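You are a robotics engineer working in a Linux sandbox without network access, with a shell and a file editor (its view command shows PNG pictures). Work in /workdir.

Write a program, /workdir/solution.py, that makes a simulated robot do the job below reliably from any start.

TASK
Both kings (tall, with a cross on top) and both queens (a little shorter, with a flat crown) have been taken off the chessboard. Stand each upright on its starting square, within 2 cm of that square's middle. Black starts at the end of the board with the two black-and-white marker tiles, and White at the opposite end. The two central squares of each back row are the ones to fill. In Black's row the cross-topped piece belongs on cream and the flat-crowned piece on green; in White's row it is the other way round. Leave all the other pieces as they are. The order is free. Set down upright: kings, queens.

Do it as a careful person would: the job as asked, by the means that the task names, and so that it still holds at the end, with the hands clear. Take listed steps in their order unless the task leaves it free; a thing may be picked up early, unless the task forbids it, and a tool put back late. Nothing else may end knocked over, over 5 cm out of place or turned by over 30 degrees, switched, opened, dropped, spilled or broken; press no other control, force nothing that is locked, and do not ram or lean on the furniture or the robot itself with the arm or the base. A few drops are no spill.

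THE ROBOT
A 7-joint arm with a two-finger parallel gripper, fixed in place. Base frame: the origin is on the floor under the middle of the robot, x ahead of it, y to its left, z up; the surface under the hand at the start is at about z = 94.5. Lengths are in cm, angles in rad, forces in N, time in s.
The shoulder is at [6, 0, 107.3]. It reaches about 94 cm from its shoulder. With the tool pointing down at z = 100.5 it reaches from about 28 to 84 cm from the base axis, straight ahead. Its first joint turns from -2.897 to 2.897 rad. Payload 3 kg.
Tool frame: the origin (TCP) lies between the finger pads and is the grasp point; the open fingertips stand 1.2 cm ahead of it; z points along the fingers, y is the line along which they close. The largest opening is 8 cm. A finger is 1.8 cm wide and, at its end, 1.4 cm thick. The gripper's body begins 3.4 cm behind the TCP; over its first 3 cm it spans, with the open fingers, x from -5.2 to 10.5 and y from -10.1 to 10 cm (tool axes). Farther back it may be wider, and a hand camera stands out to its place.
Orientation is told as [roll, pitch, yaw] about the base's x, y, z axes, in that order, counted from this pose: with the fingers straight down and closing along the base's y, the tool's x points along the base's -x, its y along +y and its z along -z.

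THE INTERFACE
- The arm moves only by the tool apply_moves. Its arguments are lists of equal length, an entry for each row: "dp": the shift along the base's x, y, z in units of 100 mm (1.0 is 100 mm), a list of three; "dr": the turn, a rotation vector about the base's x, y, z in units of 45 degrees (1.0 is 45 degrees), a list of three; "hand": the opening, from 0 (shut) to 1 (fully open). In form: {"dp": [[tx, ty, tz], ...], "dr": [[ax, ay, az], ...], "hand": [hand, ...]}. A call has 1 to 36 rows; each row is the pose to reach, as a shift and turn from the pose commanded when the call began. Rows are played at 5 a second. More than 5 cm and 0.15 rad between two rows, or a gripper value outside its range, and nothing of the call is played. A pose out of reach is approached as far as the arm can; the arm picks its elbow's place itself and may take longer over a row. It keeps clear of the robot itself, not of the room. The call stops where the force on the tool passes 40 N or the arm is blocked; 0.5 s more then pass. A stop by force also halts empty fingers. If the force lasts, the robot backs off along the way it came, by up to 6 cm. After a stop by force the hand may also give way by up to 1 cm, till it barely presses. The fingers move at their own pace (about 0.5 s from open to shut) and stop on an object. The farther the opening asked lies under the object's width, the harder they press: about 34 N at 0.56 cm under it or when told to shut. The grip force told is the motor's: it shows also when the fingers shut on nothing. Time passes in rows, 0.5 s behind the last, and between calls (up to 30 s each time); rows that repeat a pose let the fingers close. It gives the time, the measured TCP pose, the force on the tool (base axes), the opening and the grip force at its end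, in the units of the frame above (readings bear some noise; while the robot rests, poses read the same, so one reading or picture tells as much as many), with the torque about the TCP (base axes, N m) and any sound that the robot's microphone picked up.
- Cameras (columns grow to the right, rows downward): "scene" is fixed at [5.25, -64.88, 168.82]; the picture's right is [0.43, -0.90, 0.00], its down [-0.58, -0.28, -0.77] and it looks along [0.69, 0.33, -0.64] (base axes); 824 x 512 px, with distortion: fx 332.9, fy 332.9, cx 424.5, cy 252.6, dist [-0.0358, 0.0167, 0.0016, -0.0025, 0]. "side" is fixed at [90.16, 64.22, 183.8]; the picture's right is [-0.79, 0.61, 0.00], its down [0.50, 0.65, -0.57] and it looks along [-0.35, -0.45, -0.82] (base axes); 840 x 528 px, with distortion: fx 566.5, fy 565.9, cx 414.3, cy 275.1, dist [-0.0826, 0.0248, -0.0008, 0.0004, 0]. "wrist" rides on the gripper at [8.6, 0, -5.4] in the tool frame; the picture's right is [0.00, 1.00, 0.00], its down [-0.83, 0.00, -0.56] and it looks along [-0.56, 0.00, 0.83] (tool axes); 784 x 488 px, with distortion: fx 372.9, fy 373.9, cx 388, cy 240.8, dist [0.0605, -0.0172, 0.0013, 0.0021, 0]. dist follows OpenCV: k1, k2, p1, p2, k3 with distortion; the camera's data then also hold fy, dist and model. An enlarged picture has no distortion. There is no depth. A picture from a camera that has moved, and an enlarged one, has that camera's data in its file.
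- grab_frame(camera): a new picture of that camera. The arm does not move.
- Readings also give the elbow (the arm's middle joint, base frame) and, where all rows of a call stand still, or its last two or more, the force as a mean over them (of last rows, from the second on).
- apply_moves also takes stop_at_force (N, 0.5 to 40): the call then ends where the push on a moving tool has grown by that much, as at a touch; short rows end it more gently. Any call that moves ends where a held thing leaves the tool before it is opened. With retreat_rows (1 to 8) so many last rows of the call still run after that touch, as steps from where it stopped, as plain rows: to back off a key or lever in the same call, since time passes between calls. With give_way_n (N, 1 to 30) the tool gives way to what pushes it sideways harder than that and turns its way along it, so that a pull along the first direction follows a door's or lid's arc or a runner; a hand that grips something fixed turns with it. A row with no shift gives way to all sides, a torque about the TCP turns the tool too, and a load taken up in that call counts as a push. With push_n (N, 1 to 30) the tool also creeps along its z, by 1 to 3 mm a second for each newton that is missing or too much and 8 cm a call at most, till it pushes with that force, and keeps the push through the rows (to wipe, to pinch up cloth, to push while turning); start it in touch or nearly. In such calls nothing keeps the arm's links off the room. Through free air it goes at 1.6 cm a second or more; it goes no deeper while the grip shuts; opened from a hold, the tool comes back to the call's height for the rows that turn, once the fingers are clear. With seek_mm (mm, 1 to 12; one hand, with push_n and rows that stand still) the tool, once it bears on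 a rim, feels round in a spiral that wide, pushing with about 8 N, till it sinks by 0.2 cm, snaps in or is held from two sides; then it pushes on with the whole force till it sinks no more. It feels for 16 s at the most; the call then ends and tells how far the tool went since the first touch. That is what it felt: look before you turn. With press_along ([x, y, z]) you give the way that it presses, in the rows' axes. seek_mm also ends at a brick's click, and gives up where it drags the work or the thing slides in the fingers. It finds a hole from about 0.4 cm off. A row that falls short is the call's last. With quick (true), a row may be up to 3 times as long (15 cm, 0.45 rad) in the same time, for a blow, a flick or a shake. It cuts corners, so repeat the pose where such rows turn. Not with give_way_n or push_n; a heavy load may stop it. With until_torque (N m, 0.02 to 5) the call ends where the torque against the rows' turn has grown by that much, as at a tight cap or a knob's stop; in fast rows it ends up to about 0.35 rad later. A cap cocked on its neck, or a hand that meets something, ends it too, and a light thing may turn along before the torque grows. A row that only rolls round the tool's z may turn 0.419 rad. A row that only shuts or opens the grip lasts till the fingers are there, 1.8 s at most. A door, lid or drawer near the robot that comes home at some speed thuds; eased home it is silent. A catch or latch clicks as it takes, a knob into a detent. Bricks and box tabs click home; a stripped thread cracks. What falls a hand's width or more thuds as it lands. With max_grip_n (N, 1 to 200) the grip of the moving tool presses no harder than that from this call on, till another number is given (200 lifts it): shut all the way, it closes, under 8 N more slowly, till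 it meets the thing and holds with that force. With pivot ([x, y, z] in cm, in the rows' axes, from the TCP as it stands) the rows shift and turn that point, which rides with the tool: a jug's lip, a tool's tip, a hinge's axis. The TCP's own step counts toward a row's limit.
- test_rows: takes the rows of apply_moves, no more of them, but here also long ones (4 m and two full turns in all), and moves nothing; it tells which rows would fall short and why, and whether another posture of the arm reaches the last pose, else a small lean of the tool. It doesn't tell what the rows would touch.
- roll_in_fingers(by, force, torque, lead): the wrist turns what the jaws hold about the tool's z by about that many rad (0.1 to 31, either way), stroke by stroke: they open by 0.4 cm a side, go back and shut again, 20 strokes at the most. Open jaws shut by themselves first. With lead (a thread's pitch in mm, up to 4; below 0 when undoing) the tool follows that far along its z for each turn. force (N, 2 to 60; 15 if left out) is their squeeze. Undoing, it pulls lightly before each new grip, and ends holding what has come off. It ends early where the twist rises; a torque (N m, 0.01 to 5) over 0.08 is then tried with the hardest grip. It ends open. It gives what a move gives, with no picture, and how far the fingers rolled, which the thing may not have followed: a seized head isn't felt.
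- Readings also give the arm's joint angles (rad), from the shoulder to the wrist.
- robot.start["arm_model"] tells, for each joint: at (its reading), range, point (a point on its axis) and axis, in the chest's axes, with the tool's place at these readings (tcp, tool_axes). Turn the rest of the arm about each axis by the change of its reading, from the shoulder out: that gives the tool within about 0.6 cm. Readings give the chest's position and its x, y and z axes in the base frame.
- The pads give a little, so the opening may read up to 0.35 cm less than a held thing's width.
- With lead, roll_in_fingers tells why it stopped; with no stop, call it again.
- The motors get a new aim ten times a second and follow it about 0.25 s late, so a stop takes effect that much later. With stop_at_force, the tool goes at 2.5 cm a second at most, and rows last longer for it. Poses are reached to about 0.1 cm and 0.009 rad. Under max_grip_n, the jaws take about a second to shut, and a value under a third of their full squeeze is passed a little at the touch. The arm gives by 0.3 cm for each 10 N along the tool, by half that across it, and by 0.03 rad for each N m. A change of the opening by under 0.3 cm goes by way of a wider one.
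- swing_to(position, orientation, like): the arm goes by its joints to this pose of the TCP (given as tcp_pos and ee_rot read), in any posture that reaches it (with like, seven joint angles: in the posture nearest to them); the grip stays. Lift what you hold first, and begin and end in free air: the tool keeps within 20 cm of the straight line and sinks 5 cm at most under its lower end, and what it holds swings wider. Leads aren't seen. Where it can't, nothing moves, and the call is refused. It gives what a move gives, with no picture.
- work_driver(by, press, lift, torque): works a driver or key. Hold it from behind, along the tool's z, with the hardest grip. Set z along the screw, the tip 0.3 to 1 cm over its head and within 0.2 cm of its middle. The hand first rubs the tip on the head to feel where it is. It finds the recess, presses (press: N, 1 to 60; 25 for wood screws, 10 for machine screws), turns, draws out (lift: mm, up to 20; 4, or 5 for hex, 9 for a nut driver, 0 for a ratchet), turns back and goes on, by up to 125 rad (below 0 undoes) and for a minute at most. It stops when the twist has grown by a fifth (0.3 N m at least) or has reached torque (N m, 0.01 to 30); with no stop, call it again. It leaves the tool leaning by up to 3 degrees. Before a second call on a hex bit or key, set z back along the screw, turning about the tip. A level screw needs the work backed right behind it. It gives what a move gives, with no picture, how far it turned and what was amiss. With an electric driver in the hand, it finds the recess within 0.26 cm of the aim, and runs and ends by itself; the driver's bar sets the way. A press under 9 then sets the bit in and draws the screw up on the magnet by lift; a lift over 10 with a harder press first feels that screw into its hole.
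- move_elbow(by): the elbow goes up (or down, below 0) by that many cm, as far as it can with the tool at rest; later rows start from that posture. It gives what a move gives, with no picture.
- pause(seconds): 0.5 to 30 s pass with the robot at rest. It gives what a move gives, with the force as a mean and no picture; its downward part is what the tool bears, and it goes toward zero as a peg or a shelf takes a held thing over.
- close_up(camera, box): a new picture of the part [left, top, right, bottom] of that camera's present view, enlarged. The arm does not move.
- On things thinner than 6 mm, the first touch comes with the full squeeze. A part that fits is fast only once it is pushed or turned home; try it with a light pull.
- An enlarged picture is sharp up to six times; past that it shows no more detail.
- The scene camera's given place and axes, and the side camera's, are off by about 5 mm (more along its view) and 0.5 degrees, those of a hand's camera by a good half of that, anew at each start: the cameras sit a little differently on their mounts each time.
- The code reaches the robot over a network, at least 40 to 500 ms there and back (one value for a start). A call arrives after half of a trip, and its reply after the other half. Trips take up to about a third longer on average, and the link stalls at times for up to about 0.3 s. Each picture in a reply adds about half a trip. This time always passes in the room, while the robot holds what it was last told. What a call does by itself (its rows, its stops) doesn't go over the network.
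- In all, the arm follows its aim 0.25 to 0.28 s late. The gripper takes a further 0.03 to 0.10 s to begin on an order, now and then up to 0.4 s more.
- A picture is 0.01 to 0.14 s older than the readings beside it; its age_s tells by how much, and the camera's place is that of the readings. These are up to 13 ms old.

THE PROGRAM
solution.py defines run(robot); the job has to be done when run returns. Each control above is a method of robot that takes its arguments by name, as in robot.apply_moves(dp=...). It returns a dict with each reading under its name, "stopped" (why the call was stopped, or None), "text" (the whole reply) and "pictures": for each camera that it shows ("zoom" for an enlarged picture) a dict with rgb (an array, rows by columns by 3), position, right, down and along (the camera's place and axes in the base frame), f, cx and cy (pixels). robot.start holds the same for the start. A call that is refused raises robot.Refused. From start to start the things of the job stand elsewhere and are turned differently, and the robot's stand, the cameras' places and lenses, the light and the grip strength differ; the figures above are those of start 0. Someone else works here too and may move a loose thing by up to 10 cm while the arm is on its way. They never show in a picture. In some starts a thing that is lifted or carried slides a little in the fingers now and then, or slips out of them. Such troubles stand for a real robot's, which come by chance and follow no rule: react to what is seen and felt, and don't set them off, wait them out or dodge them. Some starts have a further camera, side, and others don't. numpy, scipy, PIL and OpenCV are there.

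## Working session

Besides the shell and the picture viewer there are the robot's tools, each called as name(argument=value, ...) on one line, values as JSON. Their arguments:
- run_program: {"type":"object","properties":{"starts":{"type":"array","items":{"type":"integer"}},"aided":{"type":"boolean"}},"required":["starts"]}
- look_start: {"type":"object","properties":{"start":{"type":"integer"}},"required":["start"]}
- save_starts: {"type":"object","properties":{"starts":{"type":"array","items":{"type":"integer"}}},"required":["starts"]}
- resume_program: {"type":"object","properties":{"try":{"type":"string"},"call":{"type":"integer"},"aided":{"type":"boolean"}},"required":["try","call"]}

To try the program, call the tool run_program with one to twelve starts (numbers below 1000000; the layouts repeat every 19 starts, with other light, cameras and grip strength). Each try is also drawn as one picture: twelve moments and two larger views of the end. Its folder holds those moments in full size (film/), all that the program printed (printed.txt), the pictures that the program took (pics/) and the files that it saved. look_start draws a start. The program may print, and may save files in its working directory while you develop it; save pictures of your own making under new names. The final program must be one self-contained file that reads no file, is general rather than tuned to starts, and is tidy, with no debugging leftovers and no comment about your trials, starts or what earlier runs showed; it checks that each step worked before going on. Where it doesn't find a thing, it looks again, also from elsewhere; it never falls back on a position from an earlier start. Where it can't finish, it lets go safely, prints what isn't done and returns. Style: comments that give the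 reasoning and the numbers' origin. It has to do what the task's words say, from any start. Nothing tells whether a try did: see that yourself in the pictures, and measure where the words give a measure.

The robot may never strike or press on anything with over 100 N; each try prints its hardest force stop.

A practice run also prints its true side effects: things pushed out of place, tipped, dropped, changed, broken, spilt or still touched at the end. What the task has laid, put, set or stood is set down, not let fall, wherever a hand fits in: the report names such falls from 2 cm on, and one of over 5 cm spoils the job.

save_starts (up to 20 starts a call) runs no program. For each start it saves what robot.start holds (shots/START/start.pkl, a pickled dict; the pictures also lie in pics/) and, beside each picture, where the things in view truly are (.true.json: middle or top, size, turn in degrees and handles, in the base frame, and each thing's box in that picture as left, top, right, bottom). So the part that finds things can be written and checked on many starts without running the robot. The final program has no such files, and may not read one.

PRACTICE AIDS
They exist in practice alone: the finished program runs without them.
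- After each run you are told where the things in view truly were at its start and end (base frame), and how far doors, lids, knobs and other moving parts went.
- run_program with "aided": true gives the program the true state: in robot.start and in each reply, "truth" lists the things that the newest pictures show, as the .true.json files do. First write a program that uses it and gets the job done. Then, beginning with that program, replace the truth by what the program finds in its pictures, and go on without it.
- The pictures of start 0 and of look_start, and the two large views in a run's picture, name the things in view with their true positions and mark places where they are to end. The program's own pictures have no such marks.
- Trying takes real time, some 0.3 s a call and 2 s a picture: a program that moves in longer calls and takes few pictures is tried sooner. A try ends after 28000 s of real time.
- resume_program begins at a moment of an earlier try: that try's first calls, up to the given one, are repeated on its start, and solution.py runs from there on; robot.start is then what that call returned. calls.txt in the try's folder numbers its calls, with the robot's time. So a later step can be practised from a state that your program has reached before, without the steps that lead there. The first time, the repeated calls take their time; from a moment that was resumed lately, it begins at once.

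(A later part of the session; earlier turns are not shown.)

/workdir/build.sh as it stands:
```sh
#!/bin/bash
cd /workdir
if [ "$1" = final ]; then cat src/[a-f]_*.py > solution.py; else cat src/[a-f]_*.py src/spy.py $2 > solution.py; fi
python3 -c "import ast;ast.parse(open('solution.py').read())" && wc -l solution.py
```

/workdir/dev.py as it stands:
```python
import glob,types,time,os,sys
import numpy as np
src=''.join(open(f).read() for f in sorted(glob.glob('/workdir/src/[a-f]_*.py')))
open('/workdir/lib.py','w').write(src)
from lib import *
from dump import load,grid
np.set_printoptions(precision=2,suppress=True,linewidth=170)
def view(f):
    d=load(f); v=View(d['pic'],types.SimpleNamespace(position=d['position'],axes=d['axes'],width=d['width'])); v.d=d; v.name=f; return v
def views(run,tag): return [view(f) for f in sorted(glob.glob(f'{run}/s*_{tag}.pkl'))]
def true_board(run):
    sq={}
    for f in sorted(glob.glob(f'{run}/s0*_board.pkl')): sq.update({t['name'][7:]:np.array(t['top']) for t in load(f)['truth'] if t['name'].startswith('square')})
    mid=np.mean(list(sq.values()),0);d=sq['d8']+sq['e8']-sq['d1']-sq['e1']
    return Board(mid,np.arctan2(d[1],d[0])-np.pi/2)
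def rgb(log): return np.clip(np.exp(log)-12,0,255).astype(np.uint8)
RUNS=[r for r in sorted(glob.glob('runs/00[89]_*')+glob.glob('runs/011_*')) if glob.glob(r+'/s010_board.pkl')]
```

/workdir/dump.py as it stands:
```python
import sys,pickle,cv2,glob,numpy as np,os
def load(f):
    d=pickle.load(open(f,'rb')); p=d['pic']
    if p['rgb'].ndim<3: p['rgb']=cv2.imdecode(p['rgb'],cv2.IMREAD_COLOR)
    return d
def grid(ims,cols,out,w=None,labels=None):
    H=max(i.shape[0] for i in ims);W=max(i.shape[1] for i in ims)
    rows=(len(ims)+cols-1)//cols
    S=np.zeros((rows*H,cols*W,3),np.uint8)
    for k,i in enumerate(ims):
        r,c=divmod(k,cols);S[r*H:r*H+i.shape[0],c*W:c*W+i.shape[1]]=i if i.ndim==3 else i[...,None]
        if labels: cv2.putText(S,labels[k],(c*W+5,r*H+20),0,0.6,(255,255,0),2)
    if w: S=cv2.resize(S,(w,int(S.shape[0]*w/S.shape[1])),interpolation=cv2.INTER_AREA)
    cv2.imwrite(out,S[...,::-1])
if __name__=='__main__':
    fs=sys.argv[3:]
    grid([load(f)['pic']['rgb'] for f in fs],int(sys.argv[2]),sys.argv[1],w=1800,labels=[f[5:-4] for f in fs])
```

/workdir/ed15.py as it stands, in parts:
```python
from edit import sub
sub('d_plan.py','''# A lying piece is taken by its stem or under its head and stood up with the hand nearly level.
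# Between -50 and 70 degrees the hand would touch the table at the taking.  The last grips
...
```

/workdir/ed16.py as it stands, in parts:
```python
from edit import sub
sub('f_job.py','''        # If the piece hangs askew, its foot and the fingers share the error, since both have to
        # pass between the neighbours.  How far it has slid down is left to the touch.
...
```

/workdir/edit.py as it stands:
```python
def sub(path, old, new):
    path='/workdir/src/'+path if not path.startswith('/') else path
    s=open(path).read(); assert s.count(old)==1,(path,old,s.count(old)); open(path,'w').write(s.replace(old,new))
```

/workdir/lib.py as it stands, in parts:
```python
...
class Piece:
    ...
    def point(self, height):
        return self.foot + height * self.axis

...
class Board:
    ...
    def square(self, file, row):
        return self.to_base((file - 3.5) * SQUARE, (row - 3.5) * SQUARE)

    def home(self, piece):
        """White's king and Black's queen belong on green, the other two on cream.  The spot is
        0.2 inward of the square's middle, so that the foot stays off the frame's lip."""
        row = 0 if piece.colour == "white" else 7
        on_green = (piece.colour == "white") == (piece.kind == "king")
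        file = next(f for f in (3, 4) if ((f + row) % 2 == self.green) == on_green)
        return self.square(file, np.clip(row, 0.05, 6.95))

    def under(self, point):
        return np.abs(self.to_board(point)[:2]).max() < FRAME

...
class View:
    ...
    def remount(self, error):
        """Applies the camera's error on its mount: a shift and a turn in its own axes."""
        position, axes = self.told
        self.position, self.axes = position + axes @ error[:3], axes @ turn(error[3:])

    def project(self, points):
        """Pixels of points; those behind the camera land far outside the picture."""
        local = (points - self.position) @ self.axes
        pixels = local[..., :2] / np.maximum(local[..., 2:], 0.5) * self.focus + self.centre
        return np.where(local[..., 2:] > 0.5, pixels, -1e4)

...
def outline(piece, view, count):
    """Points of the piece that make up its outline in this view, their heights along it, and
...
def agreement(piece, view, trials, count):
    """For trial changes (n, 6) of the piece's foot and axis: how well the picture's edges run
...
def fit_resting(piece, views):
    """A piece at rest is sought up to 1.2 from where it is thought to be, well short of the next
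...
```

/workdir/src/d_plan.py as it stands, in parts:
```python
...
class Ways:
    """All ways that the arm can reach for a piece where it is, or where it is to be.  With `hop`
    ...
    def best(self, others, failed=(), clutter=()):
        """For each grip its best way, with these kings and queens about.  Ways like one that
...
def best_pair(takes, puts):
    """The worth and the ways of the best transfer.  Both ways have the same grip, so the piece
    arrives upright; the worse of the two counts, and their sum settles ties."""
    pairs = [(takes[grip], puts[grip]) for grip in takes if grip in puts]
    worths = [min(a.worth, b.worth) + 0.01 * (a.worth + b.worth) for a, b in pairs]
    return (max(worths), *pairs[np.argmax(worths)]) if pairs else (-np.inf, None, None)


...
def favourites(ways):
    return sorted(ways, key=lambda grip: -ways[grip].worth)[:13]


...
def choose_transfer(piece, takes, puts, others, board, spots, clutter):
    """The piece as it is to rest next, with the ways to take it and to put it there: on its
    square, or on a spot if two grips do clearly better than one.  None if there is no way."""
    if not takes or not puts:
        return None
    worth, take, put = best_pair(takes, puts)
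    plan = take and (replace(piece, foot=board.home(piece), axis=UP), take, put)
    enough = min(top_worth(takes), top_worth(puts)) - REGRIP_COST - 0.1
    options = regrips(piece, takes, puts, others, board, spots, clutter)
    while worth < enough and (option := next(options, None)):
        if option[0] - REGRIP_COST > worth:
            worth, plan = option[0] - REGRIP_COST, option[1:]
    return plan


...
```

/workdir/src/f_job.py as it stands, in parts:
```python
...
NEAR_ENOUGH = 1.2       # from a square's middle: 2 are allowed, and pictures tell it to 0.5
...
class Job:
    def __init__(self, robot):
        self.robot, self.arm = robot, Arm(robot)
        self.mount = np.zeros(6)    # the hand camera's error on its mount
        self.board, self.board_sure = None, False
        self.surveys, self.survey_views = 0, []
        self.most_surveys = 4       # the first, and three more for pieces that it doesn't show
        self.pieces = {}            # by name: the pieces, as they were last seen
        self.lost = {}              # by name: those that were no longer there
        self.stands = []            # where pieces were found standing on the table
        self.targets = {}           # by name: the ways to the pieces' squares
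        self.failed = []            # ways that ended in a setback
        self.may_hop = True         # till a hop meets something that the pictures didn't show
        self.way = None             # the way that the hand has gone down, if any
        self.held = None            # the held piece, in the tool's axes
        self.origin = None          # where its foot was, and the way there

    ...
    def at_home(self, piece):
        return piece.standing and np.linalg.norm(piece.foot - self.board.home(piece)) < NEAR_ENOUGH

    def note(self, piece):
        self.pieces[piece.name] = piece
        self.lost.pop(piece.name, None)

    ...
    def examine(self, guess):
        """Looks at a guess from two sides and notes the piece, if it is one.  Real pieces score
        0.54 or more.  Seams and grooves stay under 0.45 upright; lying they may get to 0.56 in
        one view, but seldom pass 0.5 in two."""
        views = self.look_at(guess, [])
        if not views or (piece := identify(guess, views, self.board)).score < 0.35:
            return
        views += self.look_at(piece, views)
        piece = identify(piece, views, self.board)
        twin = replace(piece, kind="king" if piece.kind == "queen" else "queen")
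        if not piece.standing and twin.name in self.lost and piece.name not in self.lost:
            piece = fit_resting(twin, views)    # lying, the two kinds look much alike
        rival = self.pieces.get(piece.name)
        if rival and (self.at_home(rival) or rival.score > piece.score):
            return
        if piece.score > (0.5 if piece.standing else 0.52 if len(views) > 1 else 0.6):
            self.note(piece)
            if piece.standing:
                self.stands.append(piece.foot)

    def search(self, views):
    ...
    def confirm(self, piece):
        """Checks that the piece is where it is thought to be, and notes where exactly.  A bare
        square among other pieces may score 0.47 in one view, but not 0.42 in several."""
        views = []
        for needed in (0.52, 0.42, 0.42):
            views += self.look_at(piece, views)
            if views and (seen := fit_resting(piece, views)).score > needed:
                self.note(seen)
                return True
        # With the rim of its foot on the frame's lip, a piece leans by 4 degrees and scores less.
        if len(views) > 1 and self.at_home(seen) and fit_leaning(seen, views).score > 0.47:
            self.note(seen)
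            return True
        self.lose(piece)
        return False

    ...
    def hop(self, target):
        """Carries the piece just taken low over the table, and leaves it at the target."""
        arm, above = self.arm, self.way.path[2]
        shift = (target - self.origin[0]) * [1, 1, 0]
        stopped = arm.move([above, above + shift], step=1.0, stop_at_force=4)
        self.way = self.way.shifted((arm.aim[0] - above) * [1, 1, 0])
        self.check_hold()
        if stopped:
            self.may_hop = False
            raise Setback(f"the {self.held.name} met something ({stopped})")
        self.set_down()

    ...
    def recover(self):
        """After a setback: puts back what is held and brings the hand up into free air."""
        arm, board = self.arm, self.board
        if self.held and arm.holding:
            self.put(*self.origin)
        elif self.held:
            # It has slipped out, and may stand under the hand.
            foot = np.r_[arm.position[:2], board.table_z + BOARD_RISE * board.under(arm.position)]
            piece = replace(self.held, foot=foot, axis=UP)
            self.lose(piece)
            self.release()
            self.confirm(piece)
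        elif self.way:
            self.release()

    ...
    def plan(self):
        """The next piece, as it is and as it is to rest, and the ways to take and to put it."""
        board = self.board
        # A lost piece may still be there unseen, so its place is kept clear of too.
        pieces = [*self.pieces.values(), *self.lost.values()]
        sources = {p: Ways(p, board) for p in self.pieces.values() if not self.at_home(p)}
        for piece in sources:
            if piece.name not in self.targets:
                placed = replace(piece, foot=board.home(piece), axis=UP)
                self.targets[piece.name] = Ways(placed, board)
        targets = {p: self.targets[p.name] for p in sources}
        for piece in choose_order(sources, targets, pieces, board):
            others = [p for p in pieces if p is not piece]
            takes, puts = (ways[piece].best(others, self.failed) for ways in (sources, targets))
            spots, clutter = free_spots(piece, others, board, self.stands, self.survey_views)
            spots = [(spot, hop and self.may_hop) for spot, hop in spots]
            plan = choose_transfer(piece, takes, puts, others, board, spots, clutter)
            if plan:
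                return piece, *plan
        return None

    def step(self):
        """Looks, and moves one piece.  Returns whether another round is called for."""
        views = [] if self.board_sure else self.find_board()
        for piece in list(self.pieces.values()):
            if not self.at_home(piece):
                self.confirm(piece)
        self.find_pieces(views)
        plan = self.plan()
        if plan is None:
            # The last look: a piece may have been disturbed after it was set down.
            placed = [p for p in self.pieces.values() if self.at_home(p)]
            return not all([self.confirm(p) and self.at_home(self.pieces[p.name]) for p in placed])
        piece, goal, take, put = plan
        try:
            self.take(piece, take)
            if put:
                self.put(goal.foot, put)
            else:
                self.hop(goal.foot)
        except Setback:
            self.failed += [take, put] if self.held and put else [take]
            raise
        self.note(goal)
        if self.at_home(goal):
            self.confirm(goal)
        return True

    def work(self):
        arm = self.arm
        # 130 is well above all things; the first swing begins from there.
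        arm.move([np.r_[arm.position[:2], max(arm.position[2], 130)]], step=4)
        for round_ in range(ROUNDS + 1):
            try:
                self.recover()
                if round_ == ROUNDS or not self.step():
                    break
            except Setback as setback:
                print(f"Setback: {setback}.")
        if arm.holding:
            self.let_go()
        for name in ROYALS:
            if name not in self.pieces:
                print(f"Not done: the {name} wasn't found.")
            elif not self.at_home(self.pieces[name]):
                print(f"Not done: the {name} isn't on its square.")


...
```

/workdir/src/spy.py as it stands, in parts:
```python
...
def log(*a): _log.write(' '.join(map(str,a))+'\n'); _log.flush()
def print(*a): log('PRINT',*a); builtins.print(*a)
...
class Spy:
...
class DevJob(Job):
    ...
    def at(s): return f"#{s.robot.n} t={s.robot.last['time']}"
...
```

```bash
cd /workdir && cat > ed17.py <<'EOF'
from edit import sub
sub('f_job.py','''        self.stands = []  ''','''        self.dropped = set()        # names of those that fell, and are still to be set down
        self.stands = []  ''')
sub('f_job.py','''        return piece.standing and np.linalg.norm(piece.foot - self.board.home(piece)) < NEAR_ENOUGH
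''','''        return (piece.standing and piece.name not in self.dropped
                and np.linalg.norm(piece.foot - self.board.home(piece)) < NEAR_ENOUGH)
''')
sub('f_job.py','''        rival = self.pieces.get(piece.name)
        if rival and (self.at_home(rival) or rival.score > piece.score):
            return
        if piece.score > (0.5 if piece.standing else 0.52 if len(views) > 1 else 0.6):
            self.note(piece)
            if piece.standing:
                self.stands.append(piece.foot)
''','''        if piece.score < (0.5 if piece.standing else 0.52 if len(views) > 1 else 0.6):
            return
        rival, gone = self.pieces.get(piece.name), self.lost.get(piece.name)
        if gone and np.linalg.norm(piece.foot - gone.foot) < 25:    # as far as pieces roll
            piece.score += 0.08     # that settles the doubt
        if not rival or (piece.score > rival.score and not self.at_home(rival)):
            self.note(piece)
            if piece.standing:
                self.stands.append(piece.foot)
''')
sub('f_job.py','''> needed:
                self.note(seen)
''','''> needed:
                self.note(replace(seen, score=max(seen.score, piece.score)))
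''')
sub('f_job.py','''            # It has slipped out, and may stand under the hand.
            foot = np.r_[arm.position[:2], board.table_z + BOARD_RISE * board.under(arm.position)]
            piece = replace(self.held, foot=foot, axis=UP)
''','''            # It has slipped out, and may stand under the hand.  A fall of under 3 does no harm.
            foot = np.r_[arm.position[:2], board.table_z + BOARD_RISE * board.under(arm.position)]
            piece = replace(self.held, foot=foot, axis=UP)
            if (arm.position + arm.axes @ self.held.foot - foot)[2] > 3:
                self.dropped.add(piece.name)
''')
sub('f_job.py','''        self.note(goal)
        if self.at_home(goal):''','''        self.dropped.discard(piece.name)
        self.note(goal)
        if self.at_home(goal):''')
sub('f_job.py','''isn't on its square.")''','''wasn't set down on its square.")''')
sub('f_job.py','''        """Carries the piece just taken low over the table, and leaves it at the target."""''',
'''        """Carries the piece just taken low over the ground, and leaves it at the target."""''')
sub('d_plan.py','''    worth, take, put = best_pair(takes, puts)
    plan = take and (replace(piece, foot=board.home(piece), axis=UP), take, put)
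''','''    placed = replace(piece, foot=board.home(piece), axis=UP)
    if piece.standing and np.linalg.norm(piece.foot - placed.foot) < SQUARE / 2:
        hops = Ways(piece, board, favourites(takes), placed.foot - piece.foot).best(others)
        if hops:        # it is on its square already, and only has to be set right
            return placed, best_pair(hops, hops)[1], None
    worth, take, put = best_pair(takes, puts)
    plan = take and (placed, take, put)
''')
EOF
python3 ed17.py
cat > src/x_reseat.py <<'EOF'
class ReseatJob(DevJob):
    """Marks each placed piece once as dropped, and puts one of them 1.5 off on purpose."""
    done=()
    def put(s,t,w):
        if s.board.under(t) and len(s.done)==0: t=t+0.0
        super().put(t,w)
    def confirm(s,p):
        ok=super().confirm(p)
        if ok and s.at_home(p) and p.name not in s.done:
            s.done+=(p.name,); s.dropped.add(p.name); log('FAKE dropped',p.name)
        return ok
def run(robot):
    job=ReseatJob(Spy(robot)); job.work(); log('END',job.at(),job.shots)
EOF
./build.sh dev src/x_reseat.py
```

```text
1608 solution.py
```

run_program(starts=[0,4,11], aided=true)

```text
start 0: the program ran to its end; ended at 532 s after 243 calls; force stops 0; side effects: none; picture: runs/046_start0/film.png
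truly, at the start (base frame, cm): chess king middle [65.0, 1.5, 99.3], turned 122.0 degrees; square e8 top [63.9, 52.1, 98.1], turned 1.0 degrees; chess queen middle [85.9, -6.6, 98.8], turned -3.0 degrees; square d8 top [60.0, 52.0, 98.1], turned 1.0 degrees; chess king middle [43.5, 1.6, 99.3], turned 5.0 degrees; square e1 top [64.4, 24.6, 98.1], turned 1.0 degrees; chess queen middle [53.9, -0.5, 98.8], turned 154.0 degrees; square d1 top [60.5, 24.5, 98.1], turned 1.0 degrees; chess rook middle [48.7, 24.3, 101.7], turned -118.0 degrees; chess pawn middle [48.6, 28.4, 101.1], turned -74.0 degrees; chess knight middle [52.4, 24.5, 101.9], turned 150.0 degrees; chess pawn middle [52.7, 28.3, 101.1], turned -176.0 degrees; chess pawn middle [48.3, 47.8, 101.1], turned -16.0 degrees; chess rook middle [48.1, 51.8, 101.7], turned 90.0 degrees; chess bishop middle [56.7, 24.5, 102.0], turned -179.0 degrees; chess pawn middle [56.5, 28.4, 101.1], turned -2.0 degrees
truly, at the end (base frame, cm): chess king middle [63.6, 51.6, 102.9], turned -151.0 degrees; square e8 top [63.9, 52.1, 98.1], turned 1.0 degrees; chess queen middle [60.1, 51.8, 102.4], turned 115.0 degrees; square d8 top [60.0, 52.0, 98.1], turned 1.0 degrees; chess king middle [64.4, 24.8, 102.9], turned -34.0 degrees; square e1 top [64.4, 24.6, 98.1], turned 1.0 degrees; chess queen middle [60.4, 24.8, 102.4], turned 120.0 degrees; square d1 top [60.5, 24.5, 98.1], turned 1.0 degrees; chess knight middle [52.4, 24.5, 101.9], turned 150.0 degrees; chess bishop middle [56.7, 24.5, 102.0], turned -179.0 degrees; chess rook middle [48.7, 24.3, 101.7], turned -118.0 degrees; chess pawn middle [56.5, 28.4, 101.1], turned -2.0 degrees; chess pawn middle [52.7, 28.3, 101.1], turned -176.0 degrees; chess pawn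 middle [48.6, 28.4, 101.1], turned -74.0 degrees; chess bishop middle [68.3, 24.7, 102.0], turned 81.0 degrees; chess pawn middle [68.4, 28.6, 101.1], turned -169.0 degrees
truly, parts that move: clock start key slides from 0 (shut) to 2 (open) mm: -0 at the start, -0 to -0 on the way, -0 at the end; clock reset key slides from 0 (shut) to 2 (open) mm: -0 at the start, -0 to -0 on the way, -0 at the end; top drawer slides from 0 (shut) to 300 (open) mm: 0 at the start, 0 to 0 on the way, 0 at the end; clock lever turns from -4 (shut) to 4 (open) degrees: -3.5 at the start, -3.5 to -3.5 on the way, -3.5 at the end
Setback: the white king isn't where it was seen.
Setback: the hand didn't get to the black king (stopped in row 9: the force on the tool changed by as much as was asked; the commanded pose now lies on the row's line, as far along as the tool got).
Setback: the hand didn't get to the black king (stopped in row 11: the force on the tool changed by as much as was asked; the commanded pose now lies on the row's line, as far along as the tool got).

start 4: the program ran to its end; ended at 491 s after 234 calls; force stops 0; side effects: none; picture: runs/046_start4/film.png
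truly, at the start (base frame, cm): chess king middle [65.9, -59.0, 99.3], turned 161.0 degrees; square e8 top [80.3, -19.8, 98.1], turned -44.0 degrees; chess queen middle [61.3, -68.9, 98.8], turned 48.0 degrees; square d8 top [77.5, -17.1, 98.1], turned -44.0 degrees; chess king middle [32.5, -27.3, 99.3], turned 130.0 degrees; square e1 top [61.2, -39.6, 98.1], turned -44.0 degrees; chess queen middle [15.3, -32.0, 98.8], turned -67.0 degrees; square d1 top [58.4, -36.9, 98.1], turned -44.0 degrees; chess pawn middle [66.3, -11.8, 101.1], turned -61.0 degrees; chess rook middle [69.0, -8.8, 101.7], turned 45.0 degrees; chess pawn middle [52.7, -25.8, 101.1], turned -119.0 degrees; chess rook middle [50.0, -28.7, 101.7], turned -163.0 degrees; chess pawn middle [69.3, -14.6, 101.1], turned 159.0 degrees; chess knight middle [71.9, -11.9, 101.9], turned -95.0 degrees; chess pawn middle [55.6, -28.7, 101.1], turned 139.0 degrees; chess knight middle [52.6, -31.2, 101.9], turned 105.0 degrees
truly, at the end (base frame, cm): chess king middle [79.8, -20.3, 102.9], turned -113.0 degrees; square e8 top [80.3, -19.8, 98.1], turned -44.0 degrees; chess queen middle [77.5, -17.3, 102.4], turned 173.0 degrees; square d8 top [77.5, -17.1, 98.1], turned -44.0 degrees; chess king middle [61.4, -39.4, 102.9], turned 93.0 degrees; square e1 top [61.2, -39.6, 98.1], turned -44.0 degrees; chess queen middle [58.4, -36.6, 102.4], turned -88.0 degrees; square d1 top [58.4, -36.9, 98.1], turned -44.0 degrees; chess knight middle [52.6, -31.2, 101.9], turned 105.0 degrees; chess bishop middle [55.7, -34.2, 102.0], turned 136.0 degrees; chess rook middle [50.0, -28.7, 101.7], turned -163.0 degrees; chess pawn middle [58.4, -31.3, 101.1], turned -47.0 degrees; chess pawn middle [55.6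, -28.7, 101.1], turned 139.0 degrees; chess pawn middle [52.7, -25.8, 101.1], turned -119.0 degrees; chess bishop middle [64.1, -42.3, 102.0], turned 36.0 degrees; chess pawn middle [66.9, -39.6, 101.1], turned 146.0 degrees
truly, parts that move: clock lever turns from -4 (shut) to 4 (open) degrees: -3.5 at the start, -3.5 to -3.5 on the way, -3.5 at the end; clock start key slides from 0 (shut) to 2 (open) mm: -0 at the start, -0 to -0 on the way, -0 at the end; clock reset key slides from 0 (shut) to 2 (open) mm: -0 at the start, -0 to -0 on the way, -0 at the end

start 11: the program ran to its end; ended at 628 s after 334 calls; force stops 0; side effects: none; picture: runs/046_start11/film.png
truly, at the start (base frame, cm): chess king middle [77.4, 9.5, 99.3], turned 175.0 degrees; square e8 top [73.3, 47.8, 98.1], turned 1.0 degrees; chess queen middle [81.0, -14.8, 98.8], turned -10.0 degrees; square d8 top [69.4, 47.7, 98.1], turned 1.0 degrees; chess king middle [83.8, -2.6, 99.3], turned -89.0 degrees; square e1 top [73.8, 20.3, 98.1], turned 1.0 degrees; chess queen middle [53.7, 0.7, 98.8], turned -92.0 degrees; square d1 top [69.9, 20.2, 98.1], turned 1.0 degrees; chess rook middle [58.1, 20.0, 101.7], turned -118.0 degrees; chess knight middle [61.8, 20.2, 101.9], turned 150.0 degrees; chess pawn middle [58.0, 24.1, 101.1], turned -74.0 degrees; chess bishop middle [66.1, 20.2, 102.0], turned -179.0 degrees; chess pawn middle [62.1, 24.0, 101.1], turned -176.0 degrees; chess pawn middle [65.9, 24.1, 101.1], turned -2.0 degrees
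truly, at the end (base frame, cm): chess king middle [73.3, 47.6, 102.9], turned -160.0 degrees; square e8 top [73.3, 47.8, 98.1], turned 1.0 degrees; chess queen middle [69.3, 47.5, 102.4], turned 120.0 degrees; square d8 top [69.4, 47.7, 98.1], turned 1.0 degrees; chess king middle [73.8, 20.4, 102.9], turned -130.0 degrees; square e1 top [73.8, 20.3, 98.1], turned 1.0 degrees; chess queen middle [69.8, 20.4, 102.4], turned -135.0 degrees; square d1 top [69.9, 20.2, 98.1], turned 1.0 degrees; chess bishop middle [77.7, 20.4, 102.0], turned 81.0 degrees; chess pawn middle [77.8, 24.3, 101.1], turned -169.0 degrees; chess knight middle [77.7, 28.3, 101.9], turned 60.0 degrees; chess bishop middle [66.1, 20.2, 102.0], turned -179.0 degrees; chess pawn middle [81.5, 24.3, 101.1], turned 90.0 degrees; chess pawn middle [65.9, 24.1, 101.1], turned -2.0 degrees; chess knight middle [61.8, 20.2, 101.9], turned 150.0 degrees; chess rook middle [85.4, 20.5, 101.7], turned -70.0 degrees
truly, parts that move: clock start key slides from 0 (shut) to 2 (open) mm: -0 at the start, -0 to -0 on the way, -0 at the end; clock reset key slides from 0 (shut) to 2 (open) mm: -0 at the start, -0 to -0 on the way, -0 at the end; clock lever turns from -4 (shut) to 4 (open) degrees: -3.5 at the start, -3.5 to -3.5 on the way, -3.5 at the end
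Setback: the white king isn't where it was seen.
Setback: the white king isn't where it was seen.
Setback: the white king isn't where it was seen.
Setback: the white king isn't where it was seen.
Setback: the white king isn't where it was seen.
Setback: the white king isn't where it was seen.
Setback: the white king isn't where it was seen.
Setback: the white king isn't where it was seen.
Setback: the white king isn't where it was seen.
Setback: the white king isn't where it was seen.
Setback: the white king isn't where it was seen.
Setback: the white king isn't where it was seen.
Setback: the white king isn't where it was seen.
Setback: the white king isn't where it was seen.
Setback: the white king isn't where it was seen.
Setback: the white king isn't where it was seen.
Not done: the white king wasn't set down on its square.
Not done: the black queen wasn't set down on its square.
```

```bash
cd /workdir && for n in 0 11; do echo "== $n"; grep -vE "examine s[0-9]+ |confirm" runs/046_start$n/log.txt | cut -c1-200 | head -48; done
cat > t36.py <<'EOF'
from dev import *
tiles=[]
for run in ('046_start0','046_start4','046_start11'):
  for f in sorted(glob.glob(f'runs/{run}/s*_near.pkl'))[:14]:
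    d=load(f); R=[t for t in d['truth'] if t['name'] in('chess king','chess queen')]
    t=min(R,key=lambda t:np.linalg.norm((np.array(t['centre'])-d['position'])[:2]))
    if t['centre'][2]<101: continue
    v=view(f); v.remount(d['mount']); p=Piece('',t['name'][6:],np.r_[t['centre'][:2],d['board']['middle'][2]])
    q=fit_resting(p,[v]); print(f[5:],p.kind,q.foot-p.foot,round(q.score,2),agreement(q,v,np.zeros((1,6)),80).ravel())
    if len(tiles)<12:
        im=rgb(v.log).copy()
        for u in v.project(outline(q,v,80)[0]): cv2.circle(im,tuple(np.int32(u)),1,(255,0,255),-1)
        c=v.project(p.point(5)).astype(int); im=im[max(c[1]-110,0):c[1]+110,max(c[0]-90,0):c[0]+90]; im=cv2.resize(im,(240,290)); cv2.putText(im,f'{q.score:.2f}',(3,14),0,0.5,(255,255,0),1); tiles.append(im)
tiles=(tiles+[0*tiles[0]]*12)[:12]
cv2.imwrite('tmp.png',np.vstack([np.hstack(tiles[:6]),np.hstack(tiles[6:])])[...,::-1])
EOF
python3 t36.py
```

```text
== 0
survey #1 t=0.8
board [62.2, 38.3, 98.1] 1.0 35 #33 t=53.4
PLAN white queen 48.0 -> [60.5, 24.8, 98.1] 59.9 [6.8, 0.0] [1.6, 1.5] 6.5s #50 t=99.2
  taken w 1.41 [true queen d=[-0.2, -0.1, 0.0] tilt 1] #56 t=118.1
  carried 7.9s off [0.17, -0.07, -0.01] dq [-0.24, 0.01, 0.25, -0.0, -0.03, -0.0, 0.01]
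  release at [0.1, -0.1, -0.0] w 1.41 F [0.5, 0.1, 0.4] [true queen d=[-0.3, 0.1, 0.0] tilt 1] dq [-0.24, 0.01, 0.25, 0.0, -0.05, -0.0, 0.04] q4 1.906
  put [true queen d=[-0.0, -0.1, -0.2] tilt 0] #63 t=141.9
FAKE dropped white queen
PLAN white queen 60.0 HOP [60.5, 24.8, 98.1] 59.9 [6.8, 0.0] [1.5, 1.5] 5.8s #73 t=153.9
  taken w 1.4 [true queen d=[-0.2, 0.0, 0.0] tilt 1] #80 t=172.3
  release at [-0.0, 0.1, -0.1] w 1.4 F [-1.1, 0.4, 0.1] [true queen d=[-0.1, -0.0, 0.1] tilt 1] dq [-0.05, -0.0, 0.06, 0.0, -0.01, -0.01, 0.01] q4 1.911
  hopped [true queen d=[-0.1, 0.0, -0.2] tilt 0] #84 t=181.0
PLAN white king 37.7 -> [64.4, 24.8, 98.1] 63.5 [6.7, 0.0] [1.6, 1.5] 2.1s #92 t=192.2
  taken w 1.69 [true king d=[-0.1, -0.1, 0.1] tilt 0] #98 t=206.8
  carried 7.9s off [0.01, -0.1, 0.08] dq [-0.21, 0.01, 0.24, -0.0, -0.06, 0.0, 0.03]
  release at [0.0, -0.0, 0.0] w 1.69 F [0.3, 0.0, 1.1] [true king d=[-0.1, -0.0, 0.7] tilt 0] dq [-0.21, 0.01, 0.23, 0.0, -0.08, 0.0, 0.04] q4 1.758
  put [true king d=[-0.1, -0.0, 0.3] tilt 0] #106 t=231.6
FAKE dropped white king
PLAN black king 59.0 -> [64.0, 51.9, 98.1] 77.8 [6.7, 0.0] [1.6, 0.3] 2.9s #114 t=240.9
  taken w 1.66 [true king d=[-0.0, -0.1, 0.1] tilt 1] #119 t=254.9
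  carried 8.0s off [-0.03, 0.02, 0.06] dq [-0.18, 0.02, 0.28, -0.01, -0.14, 0.01, 0.07]
  release at [0.0, 0.1, 0.1] w 1.66 F [0.0, 0.9, 1.3] [true king d=[0.1, 0.1, 0.6] tilt 6] dq [-0.16, 0.01, 0.26, 0.01, -0.19, -0.01, 0.08] q4 1.063
  put [true king d=[0.2, 0.0, 0.3] tilt 0] #127 t=281.7
FAKE dropped black king
PLAN white king 63.5 HOP [64.4, 24.8, 98.1] 63.5 [6.7, 0.0] [1.5, 1.5] 4.9s #135 t=294.5
PRINT Setback: the white king isn't where it was seen.
  release at [0.2, -0.1, 5.5] w 2.86 F [-0.1, -0.3, -0.1] [true king d=[-0.3, 0.1, -4.9] tilt 0] dq [-0.05, -0.03, 0.06, -0.1, -0.01, 0.13, 0.0] q4 1.655
PLAN white king 63.5 HOP [64.4, 24.8, 98.1] 63.5 [6.7, 0.0] [1.5, 1.5] 5.2s #146 t=314.4
  taken w 1.67 [true king d=[-0.1, -0.0, 0.1] tilt 0] #152 t=330.3
  release at [0.1, -0.0, -0.1] w 1.67 F [-0.7, 0.5, 0.7] [true king d=[-0.2, -0.0, 0.8] tilt 0] dq [-0.04, 0.01, 0.04, -0.0, -0.01, 0.0, 0.01] q4 1.752
  hopped [true king d=[-0.0, -0.0, 0.3] tilt 0] #156 t=339.4
PLAN black king 78.0 HOP [64.0, 51.9, 98.1] 77.8 [6.7, 0.0] [0.1, 0.1] 2.2s #162 t=346.1
PRINT Setback: the hand didn't get to the black king (stopped in row 9: the force on the tool changed by as much as was asked; the commanded pose now lies on the row's line, as far along as the tool g
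  release at [-0.2, -0.3, 3.6] w 2.85 F [-0.3, -0.8, -0.7] [true king d=[0.7, 0.6, -2.9] tilt 0] dq [-0.03, -0.06, 0.04, 0.02, -0.02, -0.0, 0.01] q4 1.059
PLAN black king 78.1 HOP [64.0, 51.9, 98.1] 77.8 [6.7, 0.0] [0.1, 0.1] 2.3s #172 t=368.0
PRINT Setback: the hand didn't get to the black king (stopped in row 11: the force on the tool changed by as much as was asked; the commanded pose now lies on the row's line, as far along as the tool 
  release at [-0.2, -0.1, 2.2] w 2.85 F [0.6, 0.0, -1.1] [true king d=[0.6, 0.3, -1.5] tilt 0] dq [-0.03, -0.04, 0.04, 0.02, -0.03, -0.0, 0.01] q4 1.052
PLAN black king 77.9 HOP [64.0, 51.9, 98.1] 77.8 [6.7, 0.0] [0.1, 0.1] 2.3s #182 t=391.6
  taken w 1.66 [true king d=[-0.1, -0.1, 0.1] tilt 1] #188 t=407.8
  release at [-0.1, 0.1, -0.0] w 1.66 F [0.7, -0.3, 0.2] [true king d=[0.0, -0.0, 0.8] tilt 1] dq [-0.0, 0.0, 0.0, -0.0, -0.0, 0.0, 0.0] q4 1.056
  hopped [true king d=[-0.4, -0.3, 0.3] tilt 0] #192 t=416.9
PLAN black queen 80.3 HOP [78.0, -1.9, 94.5] 72.0 [6.8, -20.0] [1.4, 1.4] 1.8s #196 t=422.8
  taken w 1.41 [true queen d=[-0.4, -0.2, 0.0] tilt 0] #201 t=435.4
  release at [0.1, 0.0, 0.0] w 1.41 F [0.2, -0.6, 0.6] [true queen d=[-0.4, -0.2, -0.0] tilt 0] dq [-0.05, 0.0, 0.06, -0.0, -0.03, 0.0, 0.02] q4 1.712
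  hopped [true queen d=[-0.4, -0.2, -0.2] tilt 0] #205 t=448.2
PLAN black queen 71.8 -> [60.0, 51.8, 98.1] 74.9 [6.8, 0.0] [1.6, 0.9] 1.1s #207 t=449.9
  taken w 1.45 [true queen d=[-0.1, -0.1, 0.0] tilt 1] #212 t=462.0
  carried 7.9s off [0.06, -0.0, -0.08] dq [-0.38, 0.04, 0.51, -0.0, -0.21, 0.01, 0.12]
== 11
survey #1 t=1.0
board [71.6, 34.0, 98.1] 1.0 35 #34 t=51.7
PLAN white queen 47.7 -> [69.9, 20.4, 98.1] 67.1 [6.8, 0.0] [1.6, 1.5] 6.3s #51 t=93.6
  taken w 1.43 [true queen d=[-0.1, -0.0, 0.0] tilt 0] #57 t=111.3
  carried 7.7s off [-0.08, -0.02, 0.01] dq [-0.1, 0.0, 0.13, 0.0, -0.05, 0.0, 0.02]
  release at [0.0, 0.0, 0.0] w 1.43 F [0.5, -0.5, -0.8] [true queen d=[-0.1, 0.1, 0.0] tilt 0] dq [-0.1, 0.01, 0.12, -0.0, -0.05, 0.0, 0.03] q4 1.583
  put [true queen d=[-0.1, 0.1, -0.2] tilt 0] #64 t=134.4
FAKE dropped white queen
PLAN white queen 67.1 HOP [69.9, 20.4, 98.1] 67.1 [6.8, 0.0] [1.5, 1.5] 5.8s #74 t=144.8
  taken w 1.41 [true queen d=[-0.1, 0.0, 0.0] tilt 0] #79 t=160.1
  release at [-0.0, 0.0, -0.1] w 1.4 F [0.8, -0.2, 0.6] [true queen d=[-0.1, -0.1, 0.1] tilt 0] dq [-0.01, 0.0, 0.02, -0.0, -0.01, 0.0, 0.01] q4 1.585
  hopped [true queen d=[-0.1, -0.0, -0.2] tilt 0] #83 t=168.6
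PLAN black king 72.0 -> [73.3, 47.5, 98.1] 82.4 [6.7, 25.0] [0.6, -0.9] 2.2s #91 t=175.0
  taken w 1.66 [true king d=[0.1, -0.0, 0.1] tilt 0] #98 t=192.0
  release at [-0.0, 0.0, 0.2] w 1.65 F [0.1, 0.3, 0.6] [true king d=[0.0, -0.0, 0.5] tilt 3] dq [-0.03, -0.0, 0.04, -0.0, -0.04, 0.0, 0.02] q4 1.222
  put [true king d=[0.1, 0.1, 0.3] tilt 0] #105 t=208.8
FAKE dropped black king
PLAN black king 82.5 HOP [73.3, 47.5, 98.1] 82.4 [6.7, 25.0] [-0.9, -0.9] 2.3s #113 t=219.6
  taken w 1.67 [true king d=[0.0, 0.0, 0.1] tilt 1] #120 t=236.0
  release at [0.1, -0.0, 0.0] w 1.67 F [0.3, -0.4, 0.3] [true king d=[0.0, 0.1, 0.7] tilt 1] dq [-0.03, 0.0, 0.05, -0.01, -0.04, 0.0, 0.02] q4 1.211
  hopped [true king d=[-0.0, 0.1, 0.3] tilt 0] #124 t=244.2
PLAN black queen 76.5 HOP [73.4, -9.3, 94.5] 68.0 [6.8, -10.0] [1.5, 1.5] 2.0s #130 t=254.6
  taken w 1.42 [true queen d=[-0.1, -0.0, 0.0] tilt 0] #135 t=267.2
  release at [0.0, 0.1, -0.0] w 1.42 F [0.9, -0.8, 0.7] [true queen d=[-0.1, -0.0, 0.1] tilt 0] dq [-0.03, 0.0, 0.03, 0.0, -0.02, 0.0, 0.01] q4 1.73
  hopped [true queen d=[-0.1, 0.1, -0.2] tilt 0] #139 t=279.4
PLAN black queen 68.0 -> [69.4, 47.5, 98.1] 79.2 [6.8, 0.0] [1.6, 1.0] 1.6s #143 t=283.2
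  taken w 1.4 [true queen d=[-0.0, -0.0, 0.0] tilt 0] #148 t=294.7
  carried 7.7s off [-0.0, 0.03, -0.06] dq [-0.29, 0.05, 0.51, -0.01, -0.3, 0.02, 0.12]
  release at [-0.0, -0.0, 0.1] w 1.4 F [-0.6, -0.1, 0.0] [true queen d=[0.0, 0.1, 0.1] tilt 5] dq [-0.24, 0.02, 0.46, 0.04, -0.36, -0.01, 0.13] q4 0.925
  put [true queen d=[-0.1, 0.0, -0.2] tilt 0] #156 t=320.9
FAKE dropped black queen
PLAN white king 77.9 HOP [78.0, -2.4, 94.5] 72.0 [6.7, -10.0] [1.5, 1.5] 2.3s #162 t=328.1
  taken w 1.66 [true king d=[-0.0, -0.1, 0.1] tilt 0] #167 t=340.0
  release at [0.0, 0.0, 0.0] w 1.66 F [1.0, -0.4, 0.4] [true king d=[0.0, -0.0, 0.7] tilt 0] dq [-0.02, 0.0, 0.03, -0.0, -0.02, 0.0, 0.01] q4 1.553
  hopped [true king d=[0.0, -0.0, 0.3] tilt 0] #171 t=350.7
PLAN white king 72.0 -> [73.8, 20.5, 98.1] 70.8 [6.7, 0.0] [1.6, 1.5] 1.7s #175 t=355.1
  taken w 1.68 [true king d=[-0.0, -0.0, 0.1] tilt 0] #180 t=366.7
  carried 7.8s off [0.01, 0.15, -0.04] dq [0.01, 0.0, -0.02, -0.0, 0.01, 0.0, -0.01]
  release at [-0.0, -0.1, -0.0] w 1.68 F [0.8, 0.1, 0.3] [true king d=[0.0, -0.0, 0.7] tilt 0] dq [0.01, -0.0, -0.01, 0.0, 0.01, -0.0, -0.01] q4 1.381
  put [true king d=[-0.0, -0.1, 0.3] tilt 0] #188 t=390.5
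FAKE dropped white king
PLAN white king 70.9 HOP [73.8, 20.5, 98.1] 70.8 [6.7, 0.0] [1.5, 1.5] 4.2s #194 t=396.6
PRINT Setback: the white king isn't where it was seen.
  release at [0.1, -0.0, 5.5] w 2.84 F [0.4, 0.8, 1.1] [true king d=[-0.1, -0.0, -4.9] tilt 0] dq [0.01, -0.01, -0.01, -0.13, 0.0, 0.14, 0.0] q4 1.251
PLAN white king 70.9 HOP [73.8, 20.5, 98.1] 70.8 [6.7, 0.0] [1.5, 1.5] 4.3s #203 t=411.7
PRINT Setback: the white king isn't where it was seen.
  release at [0.0, 0.0, 5.5] w 2.84 F [1.0, -0.6, 0.0] [true king d=[-0.1, -0.0, -4.9] tilt 0] dq [0.01, -0.01, -0.01, -0.13, 0.01, 0.14, -0.0] q4 1.251
PLAN white king 70.9 HOP [73.8, 20.5, 98.1] 70.8 [6.7, 0.0] [1.5, 1.5] 5.0s #212 t=426.9
046_start0/s030_near.pkl queen [0.12 0.01 0.  ] 0.56 [0.56 1.  ]
046_start0/s047_near.pkl king [ 0.14 -0.02  0.  ] 0.41 [0.41 1.  ]
046_start0/s051_near.pkl king [0.15 0.   0.  ] 0.43 [0.43 1.  ]
046_start0/s055_near.pkl king [-0.02  0.07  0.  ] 0.86 [0.86 1.  ]
046_start0/s058_near.pkl king [-0.02  0.11  0.  ] 0.87 [0.87 1.  ]
046_start0/s061_near.pkl king [-0.03  0.09  0.  ] 0.86 [0.86 1.  ]
046_start0/s070_near.pkl queen [-0.09  0.03  0.  ] 0.5 [0.5 1. ]
046_start4/s030_near.pkl queen [ 0.12 -0.09  0.  ] 0.57 [0.57 1.  ]
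046_start4/s041_near.pkl king [ 0.01 -0.05  0.  ] 0.44 [0.44 1.  ]
046_start4/s053_near.pkl king [-0.06  0.05  0.  ] 0.9 [0.9 1. ]
046_start4/s062_near.pkl queen [-0.09  0.02  0.  ] 0.46 [0.46 1.  ]
046_start11/s030_near.pkl queen [ 0.15 -0.06  0.  ] 0.51 [0.51 1.  ]
046_start11/s041_near.pkl king [ 0.03 -0.06  0.  ] 0.85 [0.85 1.  ]
046_start11/s061_near.pkl king [0.03 0.01 0.  ] 0.3 [0.3 1. ]
046_start11/s064_near.pkl king [0.01 0.   0.  ] 0.32 [0.31 1.  ]
046_start11/s067_near.pkl king [0.01 0.02 0.  ] 0.33 [0.33 1.  ]
046_start11/s070_near.pkl king [ 0.01 -0.01  0.  ] 0.31 [0.31 1.  ]
046_start11/s073_near.pkl king [0.   0.01 0.  ] 0.34 [0.35 1.  ]
046_start11/s076_near.pkl king [ 0.12 -0.05  0.  ] 0.28 [0.26 1.  ]
```

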